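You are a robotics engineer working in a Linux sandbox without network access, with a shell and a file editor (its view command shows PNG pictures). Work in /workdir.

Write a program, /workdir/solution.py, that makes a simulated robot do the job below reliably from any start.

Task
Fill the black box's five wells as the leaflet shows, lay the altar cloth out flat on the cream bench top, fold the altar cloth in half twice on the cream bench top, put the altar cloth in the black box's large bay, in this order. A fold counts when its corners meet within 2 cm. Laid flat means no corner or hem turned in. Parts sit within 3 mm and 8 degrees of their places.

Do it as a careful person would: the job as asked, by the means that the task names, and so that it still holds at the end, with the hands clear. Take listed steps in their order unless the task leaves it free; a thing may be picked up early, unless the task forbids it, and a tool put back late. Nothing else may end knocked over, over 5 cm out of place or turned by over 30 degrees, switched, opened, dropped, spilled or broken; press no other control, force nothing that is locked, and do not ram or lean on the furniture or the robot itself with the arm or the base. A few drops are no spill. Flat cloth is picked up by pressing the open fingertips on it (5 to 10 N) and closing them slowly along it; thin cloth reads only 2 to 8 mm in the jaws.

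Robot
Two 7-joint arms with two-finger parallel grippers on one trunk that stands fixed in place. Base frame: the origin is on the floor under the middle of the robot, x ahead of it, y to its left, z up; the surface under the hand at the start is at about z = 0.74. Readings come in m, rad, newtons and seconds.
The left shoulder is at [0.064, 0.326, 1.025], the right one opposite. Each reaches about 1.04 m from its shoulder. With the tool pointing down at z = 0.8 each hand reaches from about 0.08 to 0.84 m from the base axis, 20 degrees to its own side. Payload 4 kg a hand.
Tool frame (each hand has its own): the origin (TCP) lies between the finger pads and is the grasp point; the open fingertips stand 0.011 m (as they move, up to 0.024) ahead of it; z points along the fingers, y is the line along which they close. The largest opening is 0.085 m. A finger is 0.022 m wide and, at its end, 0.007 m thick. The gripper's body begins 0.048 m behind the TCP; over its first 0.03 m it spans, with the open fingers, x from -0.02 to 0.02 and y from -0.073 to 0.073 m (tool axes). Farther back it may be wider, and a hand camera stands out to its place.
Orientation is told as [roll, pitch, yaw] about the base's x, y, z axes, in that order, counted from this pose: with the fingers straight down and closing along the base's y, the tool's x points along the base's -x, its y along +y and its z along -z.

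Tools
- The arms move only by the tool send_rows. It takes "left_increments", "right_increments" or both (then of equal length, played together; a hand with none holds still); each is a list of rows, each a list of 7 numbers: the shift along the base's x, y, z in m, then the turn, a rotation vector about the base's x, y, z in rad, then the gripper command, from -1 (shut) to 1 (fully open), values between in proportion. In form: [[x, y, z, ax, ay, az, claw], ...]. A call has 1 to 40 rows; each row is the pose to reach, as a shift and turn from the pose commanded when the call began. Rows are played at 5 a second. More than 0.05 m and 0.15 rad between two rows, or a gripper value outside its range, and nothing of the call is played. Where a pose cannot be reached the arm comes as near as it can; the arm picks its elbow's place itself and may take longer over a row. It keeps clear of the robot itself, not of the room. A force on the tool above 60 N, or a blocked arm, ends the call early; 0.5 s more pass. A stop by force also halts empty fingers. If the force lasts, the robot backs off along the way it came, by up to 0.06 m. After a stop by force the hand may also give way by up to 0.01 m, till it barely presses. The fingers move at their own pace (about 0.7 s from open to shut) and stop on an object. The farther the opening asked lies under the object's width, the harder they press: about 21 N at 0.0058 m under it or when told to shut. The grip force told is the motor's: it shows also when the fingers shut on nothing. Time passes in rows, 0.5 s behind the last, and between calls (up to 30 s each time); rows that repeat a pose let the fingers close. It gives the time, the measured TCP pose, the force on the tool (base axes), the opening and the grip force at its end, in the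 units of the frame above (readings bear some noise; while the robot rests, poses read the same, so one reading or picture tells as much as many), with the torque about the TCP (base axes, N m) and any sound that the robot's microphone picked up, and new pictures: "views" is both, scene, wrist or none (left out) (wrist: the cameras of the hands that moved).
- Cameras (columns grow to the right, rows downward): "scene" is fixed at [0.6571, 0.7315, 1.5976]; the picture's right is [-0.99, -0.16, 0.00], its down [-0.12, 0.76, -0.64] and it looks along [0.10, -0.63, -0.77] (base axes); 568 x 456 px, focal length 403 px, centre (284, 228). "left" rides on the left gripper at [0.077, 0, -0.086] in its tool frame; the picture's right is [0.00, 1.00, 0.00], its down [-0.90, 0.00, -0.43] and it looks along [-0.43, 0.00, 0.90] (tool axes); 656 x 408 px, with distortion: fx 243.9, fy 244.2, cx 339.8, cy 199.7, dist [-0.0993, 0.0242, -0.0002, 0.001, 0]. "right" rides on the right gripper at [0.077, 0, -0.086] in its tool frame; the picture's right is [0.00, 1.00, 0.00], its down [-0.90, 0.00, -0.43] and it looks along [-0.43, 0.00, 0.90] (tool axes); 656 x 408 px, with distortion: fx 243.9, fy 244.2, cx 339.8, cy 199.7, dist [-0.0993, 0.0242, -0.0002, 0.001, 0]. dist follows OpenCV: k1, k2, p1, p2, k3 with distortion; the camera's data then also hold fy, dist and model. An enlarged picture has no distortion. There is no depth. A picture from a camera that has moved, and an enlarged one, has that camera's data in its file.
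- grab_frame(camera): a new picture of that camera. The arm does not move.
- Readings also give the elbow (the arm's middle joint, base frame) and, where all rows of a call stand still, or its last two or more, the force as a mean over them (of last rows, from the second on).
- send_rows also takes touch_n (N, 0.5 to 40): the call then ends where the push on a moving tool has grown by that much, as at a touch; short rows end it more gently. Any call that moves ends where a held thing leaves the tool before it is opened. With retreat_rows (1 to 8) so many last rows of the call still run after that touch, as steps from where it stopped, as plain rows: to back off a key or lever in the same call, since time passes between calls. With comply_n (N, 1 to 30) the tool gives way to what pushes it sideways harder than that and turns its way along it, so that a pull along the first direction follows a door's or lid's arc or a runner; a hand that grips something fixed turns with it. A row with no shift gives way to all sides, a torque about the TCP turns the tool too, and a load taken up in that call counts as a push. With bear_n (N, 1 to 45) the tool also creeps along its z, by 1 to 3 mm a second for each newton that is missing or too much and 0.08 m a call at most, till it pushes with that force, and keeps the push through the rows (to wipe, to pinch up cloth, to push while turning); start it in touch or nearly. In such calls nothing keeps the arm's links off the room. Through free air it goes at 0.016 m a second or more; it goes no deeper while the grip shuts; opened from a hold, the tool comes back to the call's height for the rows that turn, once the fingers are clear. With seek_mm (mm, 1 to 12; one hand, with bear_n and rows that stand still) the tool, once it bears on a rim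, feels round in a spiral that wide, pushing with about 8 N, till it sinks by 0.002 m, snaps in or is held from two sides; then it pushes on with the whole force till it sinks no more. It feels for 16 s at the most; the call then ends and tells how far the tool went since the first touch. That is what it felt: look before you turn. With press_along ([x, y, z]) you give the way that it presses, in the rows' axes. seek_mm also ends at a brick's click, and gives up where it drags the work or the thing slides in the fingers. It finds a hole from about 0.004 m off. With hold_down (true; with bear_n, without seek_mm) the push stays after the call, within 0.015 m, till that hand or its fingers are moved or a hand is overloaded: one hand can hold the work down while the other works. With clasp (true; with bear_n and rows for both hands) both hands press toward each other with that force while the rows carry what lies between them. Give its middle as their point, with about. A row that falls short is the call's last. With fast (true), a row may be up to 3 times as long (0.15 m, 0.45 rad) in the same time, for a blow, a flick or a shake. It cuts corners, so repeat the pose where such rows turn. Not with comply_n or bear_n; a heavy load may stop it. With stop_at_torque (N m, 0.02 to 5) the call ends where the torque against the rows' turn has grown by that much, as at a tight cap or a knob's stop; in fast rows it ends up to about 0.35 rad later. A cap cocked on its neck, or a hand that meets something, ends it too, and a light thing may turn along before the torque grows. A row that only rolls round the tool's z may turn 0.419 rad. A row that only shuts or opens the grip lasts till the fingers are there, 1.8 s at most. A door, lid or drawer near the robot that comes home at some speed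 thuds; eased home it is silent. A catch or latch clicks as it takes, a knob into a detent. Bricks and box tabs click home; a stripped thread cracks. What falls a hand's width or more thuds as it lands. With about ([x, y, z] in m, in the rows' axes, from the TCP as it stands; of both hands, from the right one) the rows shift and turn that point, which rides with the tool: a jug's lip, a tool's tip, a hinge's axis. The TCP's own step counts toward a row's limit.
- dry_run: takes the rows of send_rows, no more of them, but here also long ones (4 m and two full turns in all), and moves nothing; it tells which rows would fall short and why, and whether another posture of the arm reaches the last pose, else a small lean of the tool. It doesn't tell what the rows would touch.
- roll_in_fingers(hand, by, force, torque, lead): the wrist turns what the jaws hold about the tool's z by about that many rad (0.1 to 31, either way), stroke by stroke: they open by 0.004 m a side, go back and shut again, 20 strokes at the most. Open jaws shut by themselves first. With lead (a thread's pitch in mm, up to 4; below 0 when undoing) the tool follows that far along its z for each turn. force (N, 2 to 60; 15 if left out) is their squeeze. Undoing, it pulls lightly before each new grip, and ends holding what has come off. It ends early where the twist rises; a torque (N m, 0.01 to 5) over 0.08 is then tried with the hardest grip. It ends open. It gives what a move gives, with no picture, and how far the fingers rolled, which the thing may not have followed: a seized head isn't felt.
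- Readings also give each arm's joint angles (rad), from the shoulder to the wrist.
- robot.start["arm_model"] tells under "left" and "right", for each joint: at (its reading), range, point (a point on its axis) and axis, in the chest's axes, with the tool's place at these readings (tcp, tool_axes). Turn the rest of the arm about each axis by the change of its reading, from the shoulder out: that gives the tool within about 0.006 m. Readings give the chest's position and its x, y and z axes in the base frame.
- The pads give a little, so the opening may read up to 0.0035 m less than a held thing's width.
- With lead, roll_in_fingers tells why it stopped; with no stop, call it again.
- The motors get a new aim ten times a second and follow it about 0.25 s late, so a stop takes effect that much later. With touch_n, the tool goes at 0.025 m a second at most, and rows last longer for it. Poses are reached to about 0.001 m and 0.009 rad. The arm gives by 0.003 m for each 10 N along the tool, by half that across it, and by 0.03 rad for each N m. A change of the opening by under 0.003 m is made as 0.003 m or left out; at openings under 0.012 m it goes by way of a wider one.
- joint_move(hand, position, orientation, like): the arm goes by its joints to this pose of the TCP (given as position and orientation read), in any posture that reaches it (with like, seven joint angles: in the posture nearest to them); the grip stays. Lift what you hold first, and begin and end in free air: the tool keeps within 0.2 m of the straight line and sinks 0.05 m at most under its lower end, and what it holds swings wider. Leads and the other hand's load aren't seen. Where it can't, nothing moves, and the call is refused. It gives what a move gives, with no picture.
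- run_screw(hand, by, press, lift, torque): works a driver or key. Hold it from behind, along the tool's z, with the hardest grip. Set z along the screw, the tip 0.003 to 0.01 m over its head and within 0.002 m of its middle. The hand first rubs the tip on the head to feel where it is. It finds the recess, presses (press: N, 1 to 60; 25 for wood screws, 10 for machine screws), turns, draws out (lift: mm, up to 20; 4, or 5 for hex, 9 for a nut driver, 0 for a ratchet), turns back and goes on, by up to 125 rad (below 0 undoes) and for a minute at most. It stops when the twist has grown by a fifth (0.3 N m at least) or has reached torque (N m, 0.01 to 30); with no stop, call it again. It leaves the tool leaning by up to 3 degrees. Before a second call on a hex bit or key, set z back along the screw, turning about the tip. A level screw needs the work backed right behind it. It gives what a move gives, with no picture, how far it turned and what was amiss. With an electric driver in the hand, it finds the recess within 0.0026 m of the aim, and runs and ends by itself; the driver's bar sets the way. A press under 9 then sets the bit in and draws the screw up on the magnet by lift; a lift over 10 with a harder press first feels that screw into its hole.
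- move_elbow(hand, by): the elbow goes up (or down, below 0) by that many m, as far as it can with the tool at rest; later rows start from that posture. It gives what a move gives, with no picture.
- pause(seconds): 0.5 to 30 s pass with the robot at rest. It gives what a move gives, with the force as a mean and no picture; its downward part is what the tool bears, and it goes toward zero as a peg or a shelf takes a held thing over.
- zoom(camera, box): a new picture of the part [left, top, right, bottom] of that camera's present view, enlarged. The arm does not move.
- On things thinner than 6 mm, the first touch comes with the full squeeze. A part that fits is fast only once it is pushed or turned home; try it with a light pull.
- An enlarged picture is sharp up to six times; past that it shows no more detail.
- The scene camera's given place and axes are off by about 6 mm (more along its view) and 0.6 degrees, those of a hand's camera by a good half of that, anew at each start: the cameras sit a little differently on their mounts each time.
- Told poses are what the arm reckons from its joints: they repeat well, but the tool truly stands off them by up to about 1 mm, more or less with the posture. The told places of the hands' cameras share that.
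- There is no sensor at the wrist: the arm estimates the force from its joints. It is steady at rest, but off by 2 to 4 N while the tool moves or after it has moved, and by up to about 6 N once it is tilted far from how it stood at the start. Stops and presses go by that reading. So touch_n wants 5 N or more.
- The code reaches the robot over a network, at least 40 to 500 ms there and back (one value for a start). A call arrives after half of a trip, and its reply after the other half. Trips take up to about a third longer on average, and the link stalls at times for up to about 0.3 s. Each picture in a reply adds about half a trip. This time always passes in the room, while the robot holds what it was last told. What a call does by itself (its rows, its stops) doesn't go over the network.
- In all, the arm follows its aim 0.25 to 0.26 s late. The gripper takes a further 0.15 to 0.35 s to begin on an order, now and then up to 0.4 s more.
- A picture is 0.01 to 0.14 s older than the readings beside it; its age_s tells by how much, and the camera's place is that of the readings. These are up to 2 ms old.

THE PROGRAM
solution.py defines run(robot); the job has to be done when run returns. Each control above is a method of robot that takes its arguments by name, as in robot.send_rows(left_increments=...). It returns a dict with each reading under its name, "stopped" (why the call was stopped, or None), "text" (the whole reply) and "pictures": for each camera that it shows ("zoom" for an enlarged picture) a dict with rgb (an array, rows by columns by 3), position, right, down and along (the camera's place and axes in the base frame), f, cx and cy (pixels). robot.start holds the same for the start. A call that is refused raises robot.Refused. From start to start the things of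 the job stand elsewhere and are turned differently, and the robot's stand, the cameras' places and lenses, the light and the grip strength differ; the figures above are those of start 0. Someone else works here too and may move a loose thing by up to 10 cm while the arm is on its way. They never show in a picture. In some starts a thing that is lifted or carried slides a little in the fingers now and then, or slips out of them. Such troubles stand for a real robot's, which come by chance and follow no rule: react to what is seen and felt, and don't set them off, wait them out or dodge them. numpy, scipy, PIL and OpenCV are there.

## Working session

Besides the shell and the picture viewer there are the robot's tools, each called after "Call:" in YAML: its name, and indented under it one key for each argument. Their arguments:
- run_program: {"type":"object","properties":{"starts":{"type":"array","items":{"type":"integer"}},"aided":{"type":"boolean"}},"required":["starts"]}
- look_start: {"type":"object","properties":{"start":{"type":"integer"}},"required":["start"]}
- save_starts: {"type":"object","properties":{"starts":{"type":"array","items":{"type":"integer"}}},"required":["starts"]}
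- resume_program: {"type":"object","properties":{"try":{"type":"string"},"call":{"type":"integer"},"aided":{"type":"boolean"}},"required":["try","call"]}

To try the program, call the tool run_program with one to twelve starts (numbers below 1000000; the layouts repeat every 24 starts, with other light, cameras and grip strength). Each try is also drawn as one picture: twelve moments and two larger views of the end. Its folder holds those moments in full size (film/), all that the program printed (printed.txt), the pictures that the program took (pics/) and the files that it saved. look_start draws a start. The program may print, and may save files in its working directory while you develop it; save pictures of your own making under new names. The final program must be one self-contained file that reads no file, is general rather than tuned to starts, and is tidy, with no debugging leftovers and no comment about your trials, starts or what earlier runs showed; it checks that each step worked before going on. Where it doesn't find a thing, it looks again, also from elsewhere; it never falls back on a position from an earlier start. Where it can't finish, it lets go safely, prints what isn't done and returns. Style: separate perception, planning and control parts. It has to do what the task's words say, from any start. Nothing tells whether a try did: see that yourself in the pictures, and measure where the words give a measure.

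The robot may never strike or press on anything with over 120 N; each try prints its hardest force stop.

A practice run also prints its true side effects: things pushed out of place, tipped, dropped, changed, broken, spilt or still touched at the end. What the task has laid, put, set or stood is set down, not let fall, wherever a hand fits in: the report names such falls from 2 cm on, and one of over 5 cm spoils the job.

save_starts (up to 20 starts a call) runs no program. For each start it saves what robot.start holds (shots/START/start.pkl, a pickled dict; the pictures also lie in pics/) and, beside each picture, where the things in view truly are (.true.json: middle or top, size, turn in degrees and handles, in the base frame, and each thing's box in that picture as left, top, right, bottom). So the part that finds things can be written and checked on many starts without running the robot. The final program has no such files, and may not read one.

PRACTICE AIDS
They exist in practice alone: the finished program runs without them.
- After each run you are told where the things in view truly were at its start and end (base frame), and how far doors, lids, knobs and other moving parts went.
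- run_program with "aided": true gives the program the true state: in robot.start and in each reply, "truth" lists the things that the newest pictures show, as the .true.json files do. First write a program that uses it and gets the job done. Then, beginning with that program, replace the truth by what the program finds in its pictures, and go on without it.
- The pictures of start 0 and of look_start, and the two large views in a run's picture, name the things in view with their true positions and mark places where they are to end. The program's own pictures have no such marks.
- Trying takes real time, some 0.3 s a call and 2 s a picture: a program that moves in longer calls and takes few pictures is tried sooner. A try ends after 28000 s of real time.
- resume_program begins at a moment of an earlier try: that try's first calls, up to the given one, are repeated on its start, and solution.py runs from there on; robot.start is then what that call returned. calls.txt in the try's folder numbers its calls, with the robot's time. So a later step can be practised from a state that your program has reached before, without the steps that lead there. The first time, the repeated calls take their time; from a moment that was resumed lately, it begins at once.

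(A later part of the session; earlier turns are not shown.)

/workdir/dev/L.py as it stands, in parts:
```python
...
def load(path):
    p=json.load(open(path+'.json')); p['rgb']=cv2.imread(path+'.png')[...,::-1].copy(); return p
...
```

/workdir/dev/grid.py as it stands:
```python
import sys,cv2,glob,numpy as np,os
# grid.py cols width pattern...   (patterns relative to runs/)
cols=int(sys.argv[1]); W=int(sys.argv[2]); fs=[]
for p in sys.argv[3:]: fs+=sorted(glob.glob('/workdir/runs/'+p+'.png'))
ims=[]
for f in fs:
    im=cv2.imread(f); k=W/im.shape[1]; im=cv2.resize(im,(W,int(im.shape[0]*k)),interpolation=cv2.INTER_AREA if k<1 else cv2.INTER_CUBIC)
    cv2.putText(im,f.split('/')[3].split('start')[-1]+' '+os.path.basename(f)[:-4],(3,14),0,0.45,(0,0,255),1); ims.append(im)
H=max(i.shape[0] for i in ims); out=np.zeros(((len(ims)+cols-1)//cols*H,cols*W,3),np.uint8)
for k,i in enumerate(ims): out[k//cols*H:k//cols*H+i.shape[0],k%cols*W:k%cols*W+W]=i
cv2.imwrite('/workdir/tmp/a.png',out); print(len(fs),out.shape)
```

Call:
run_program:
  starts: [4]
  aided: true

```text
start 4: the program ran to its end; ended at 118 s after 49 calls; force stops 0; side effects: none; picture: runs/038_start4/film.png
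truly, at the start (base frame, m): altar kit box middle [0.754, -0.323, 0.757], turned -93.0 degrees; votive candle middle [0.581, -0.311, 0.769], turned -86.0 degrees; moon oil bottle middle [0.592, -0.182, 0.779], turned -70.0 degrees; rose salt jar middle [0.673, -0.526, 0.771], turned -83.0 degrees; jade point middle [0.59, -0.255, 0.776], turned -79.0 degrees; incense tube middle [0.59, -0.41, 0.772], turned -97.0 degrees; altar cloth middle [0.727, 0.349, 0.761], its own corners [[0.628, 0.423, 0.742], [0.646, 0.276, 0.741], [0.698, 0.228, 0.741], [0.849, 0.38, 0.741]], 33% lying open; cream bench top top [0.9, 0.05, 0.74], turned -180.0 degrees; black box's large bay top [0.756, -0.297, 0.744], turned 177.0 degrees
truly, at the end (base frame, m): altar kit box middle [0.754, -0.323, 0.757], turned -93.0 degrees; votive candle middle [0.616, 0.052, 0.756], turned -4.0 degrees; moon oil bottle middle [0.752, -0.311, 0.757], turned -144.0 degrees; rose salt jar middle [0.69, -0.139, 0.755], turned -73.0 degrees; jade point middle [0.605, -0.058, 0.752], turned 144.0 degrees; incense tube middle [0.601, -0.22, 0.753], turned -178.0 degrees; altar cloth middle [0.727, 0.349, 0.761], its own corners [[0.628, 0.423, 0.742], [0.646, 0.276, 0.741], [0.698, 0.228, 0.741], [0.849, 0.38, 0.741]], 33% lying open; cream bench top top [0.9, 0.05, 0.74], turned -180.0 degrees; black box's large bay top [0.756, -0.297, 0.744], turned 177.0 degrees
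[ 18.6] mount [-0.00047057410981939037, 0.004594324974839868, -0.007182564821831699, 0.0028697478002375917, -0.003415075026287048, -0.0026949771242227097] [227.0, 218.0, 193.0]
[ 28.9] stop None ['right hand out of reach, approached as far as the arm can: row 11 (row 11: joint 4 at its end (1 is at the shoulder); short by 0.005 m and 0.017 rad)']
[ 30.6] stop None ['right hand out of reach, approached as far as the arm can: row 3 (row 3: joint 4 at its end (1 is at the shoulder); short by 0.043 m and 0.0 rad)']
[ 39.8] stop None ['right hand out of reach, approached as far as the arm can: row 12 (row 12: joint 4 at its end (1 is at the shoulder); short by 0.003 m and 0.017 rad)']
[ 41.8] stop None ['right hand out of reach, approached as far as the arm can: row 3 (row 3: joint 4 at its end (1 is at the shoulder); short by 0.022 m and 0.0 rad)']
[ 50.9] stop None ['right hand out of reach, approached as far as the arm can: row 11 (row 11: joint 4 at its end (1 is at the shoulder); short by 0.038 m and 0.07 rad)']
[ 52.9] stop None ['right hand out of reach, approached as far as the arm can: row 3 (row 3: joint 4 at its end (1 is at the shoulder); short by 0.04 m and 0.0 rad)']
[ 87.8] {'name': 'votive candle', 'centre': [0.616, 0.052, 0.756], 'size': [0.032, 0.032, 0.058], 'yaw': -4.0, 'tilt': 90, 'foot_top_z': [0.733, 0.779]}
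[ 93.0] {'name': 'moon oil bottle', 'centre': [0.752, -0.311, 0.757], 'size': [0.026, 0.026, 0.078], 'yaw': -144.0, 'tilt': 90, 'foot_top_z': [0.742, 0.773]}
[ 99.0] {'name': 'rose salt jar', 'centre': [0.69, -0.139, 0.755], 'size': [0.03, 0.03, 0.062], 'yaw': -73.0, 'tilt': 90, 'foot_top_z': [0.734, 0.776]}
[105.3] {'name': 'jade point', 'centre': [0.605, -0.058, 0.752], 'size': [0.024, 0.028, 0.072], 'yaw': 144.0, 'tilt': 90, 'foot_top_z': [0.734, 0.77]}
[111.3] {'name': 'incense tube', 'centre': [0.601, -0.22, 0.753], 'size': [0.026, 0.026, 0.065], 'yaw': -178.0, 'tilt': 90, 'foot_top_z': [0.737, 0.768]}
```

```bash
cd /workdir; python3 dev/grid.py 3 520 '038_start4/pics/0[3-9]*' '037_start3/pics/07[0-9]_right'
```

```text
12 (1304, 1560, 3)
```

View /workdir/tmp/a.png

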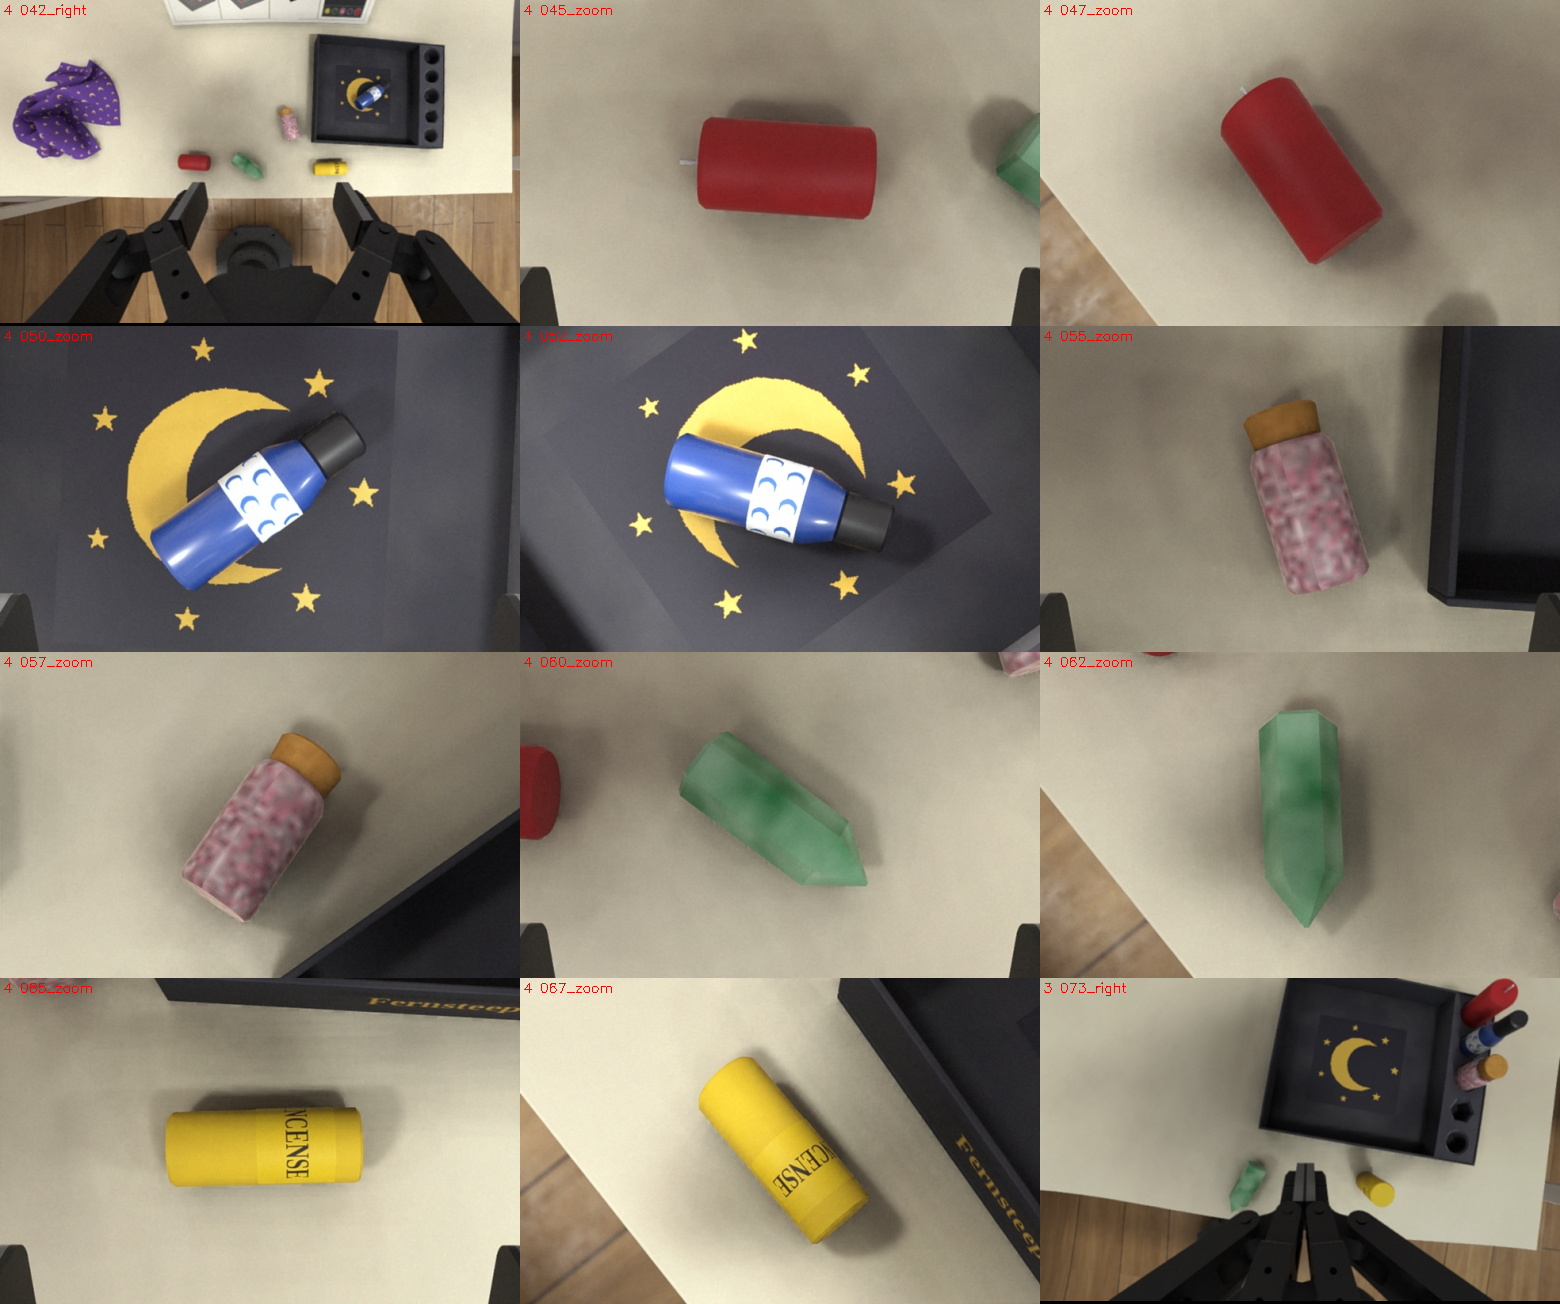

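```bash
cd /workdir; python3 dev/grid.py 5 320 '037_start5/pics/*zoom' '037_start4/pics/0[2345]*zoom'; cat runs/037_start3/calls.txt | sed -n 60,72p | cut -c1-200
```

```text
22 (1000, 1600, 3)
60 92.5 s zoom
61 93.8 s pause
62 96.0 s send_rows
63 97.9 s send_rows
64 100.1 s send_rows
65 100.2 s zoom
66 101.5 s pause
67 103.4 s send_rows
68 103.6 s zoom
69 105.0 s send_rows
70 107.2 s send_rows
71 108.7 s send_rows
72 110.4 s send_rows
```

View /workdir/tmp/a.png

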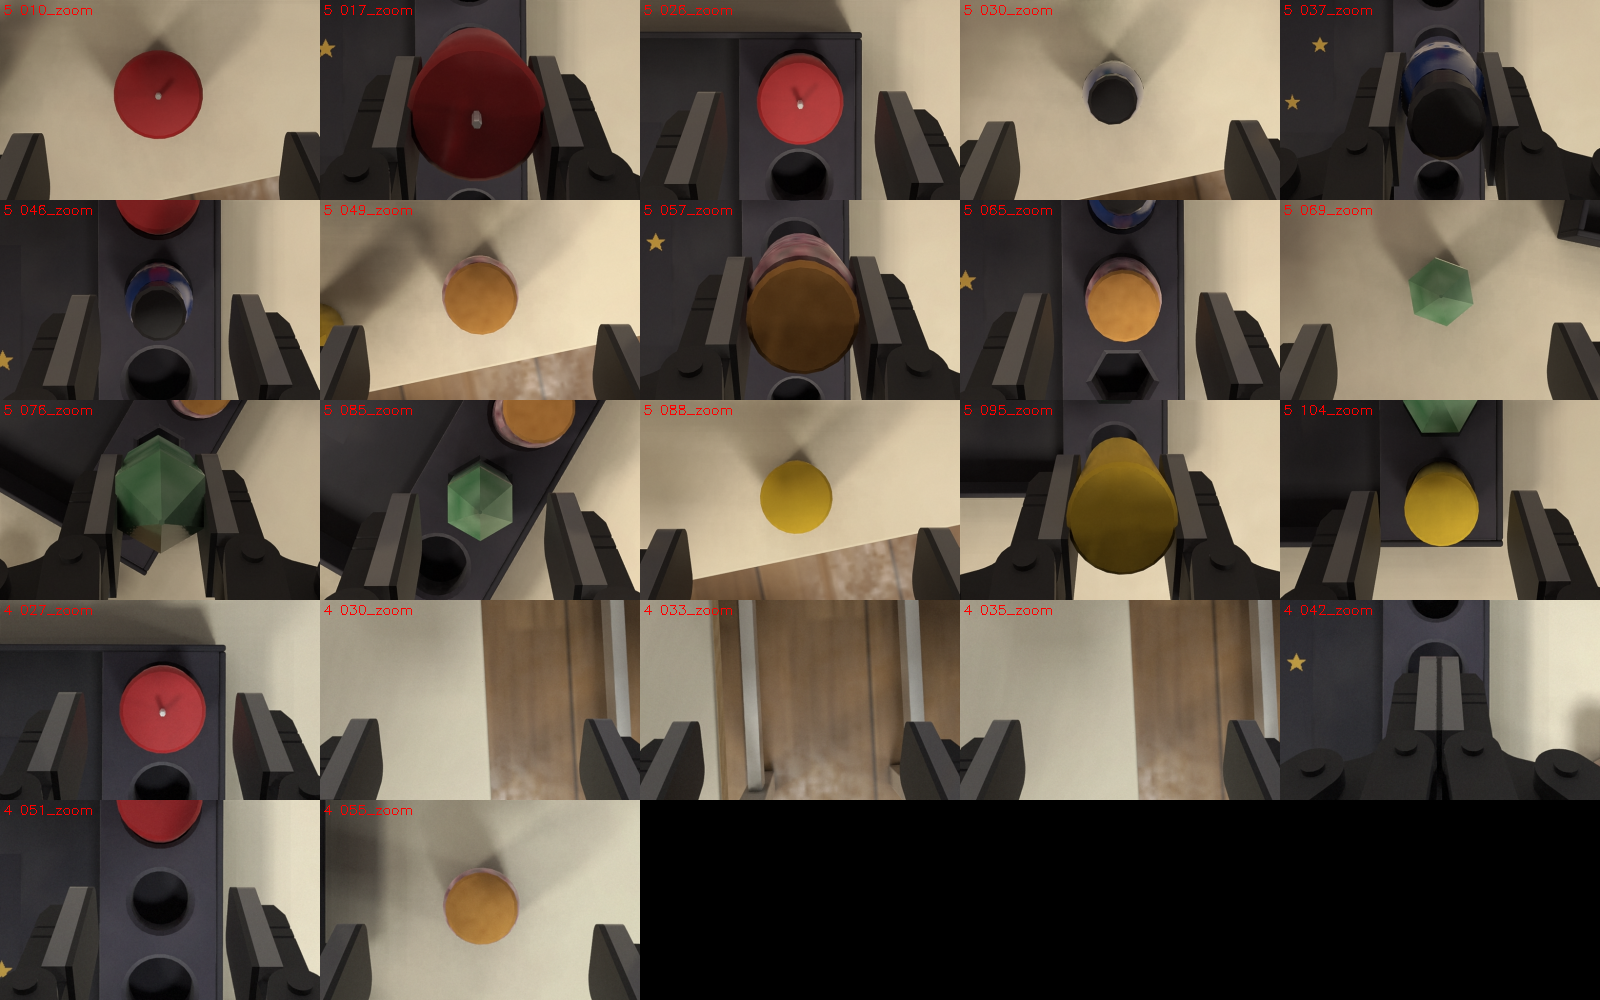

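```bash
cd /workdir; ls runs/038_start4/film; python3 dev/grid.py 3 520 '038_start4/film/*[2-7]*' ; python3 - <<'EOF'
import pickle
s=pickle.load(open('/workdir/shots/4/start.pkl','rb'))
for j in s['arm_model']['right']['joints'] if isinstance(s['arm_model']['right'],dict) and 'joints' in s['arm_model']['right'] else [s['arm_model']['right']]: print(j)
EOF
```

```text
00_0s.png
01_19s.png
02_24s.png
03_35s.png
04_47s.png
05_58s.png
06_65s.png
07_78s.png
08_90s.png
09_102s.png
10_108s.png
11_118s.png
7 (975, 1560, 3)
{'at': [-0.17157, 0.56461, -0.82816, 1.41476, 0.41644, 1.34338, 2.46929], 'range': [[-3.05433, 3.05433], [-2.19911, 2.19911], [-3.05433, 3.05433], [0.03491, 2.53073], [-3.05433, 3.05433], [-2.04204, 2.04204], [-3.05433, 3.05433]], 'point': [[0.06, -0.33, -0.1284], [0.0591, -0.3353, 0.0], [0.1689, -0.3608, 0.1777], [0.2767, -0.3751, 0.358], [0.4324, -0.2438, 0.3133], [0.513, -0.1794, 0.2894], [0.5128, -0.1793, 0.1219]], 'axis': [[0.0, 0.0, 1.0], [0.1708, 0.9853, 0.0], [-0.5272, 0.0914, -0.8448], [-0.4977, 0.7726, 0.3942], [-0.7623, -0.6064, 0.2262], [-0.6225, 0.7826, 0.0001], [0.0006, 0.0003, 1.0]], 'slides': [False, False, False, False, False, False, False], 'tcp': [0.5127, -0.1794, -0.0201], 'tool_axes': [[-1.0, 0.0003, 0.0006], [0.0003, 1.0, -0.0003], [-0.0006, -0.0003, -1.0]]}
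```

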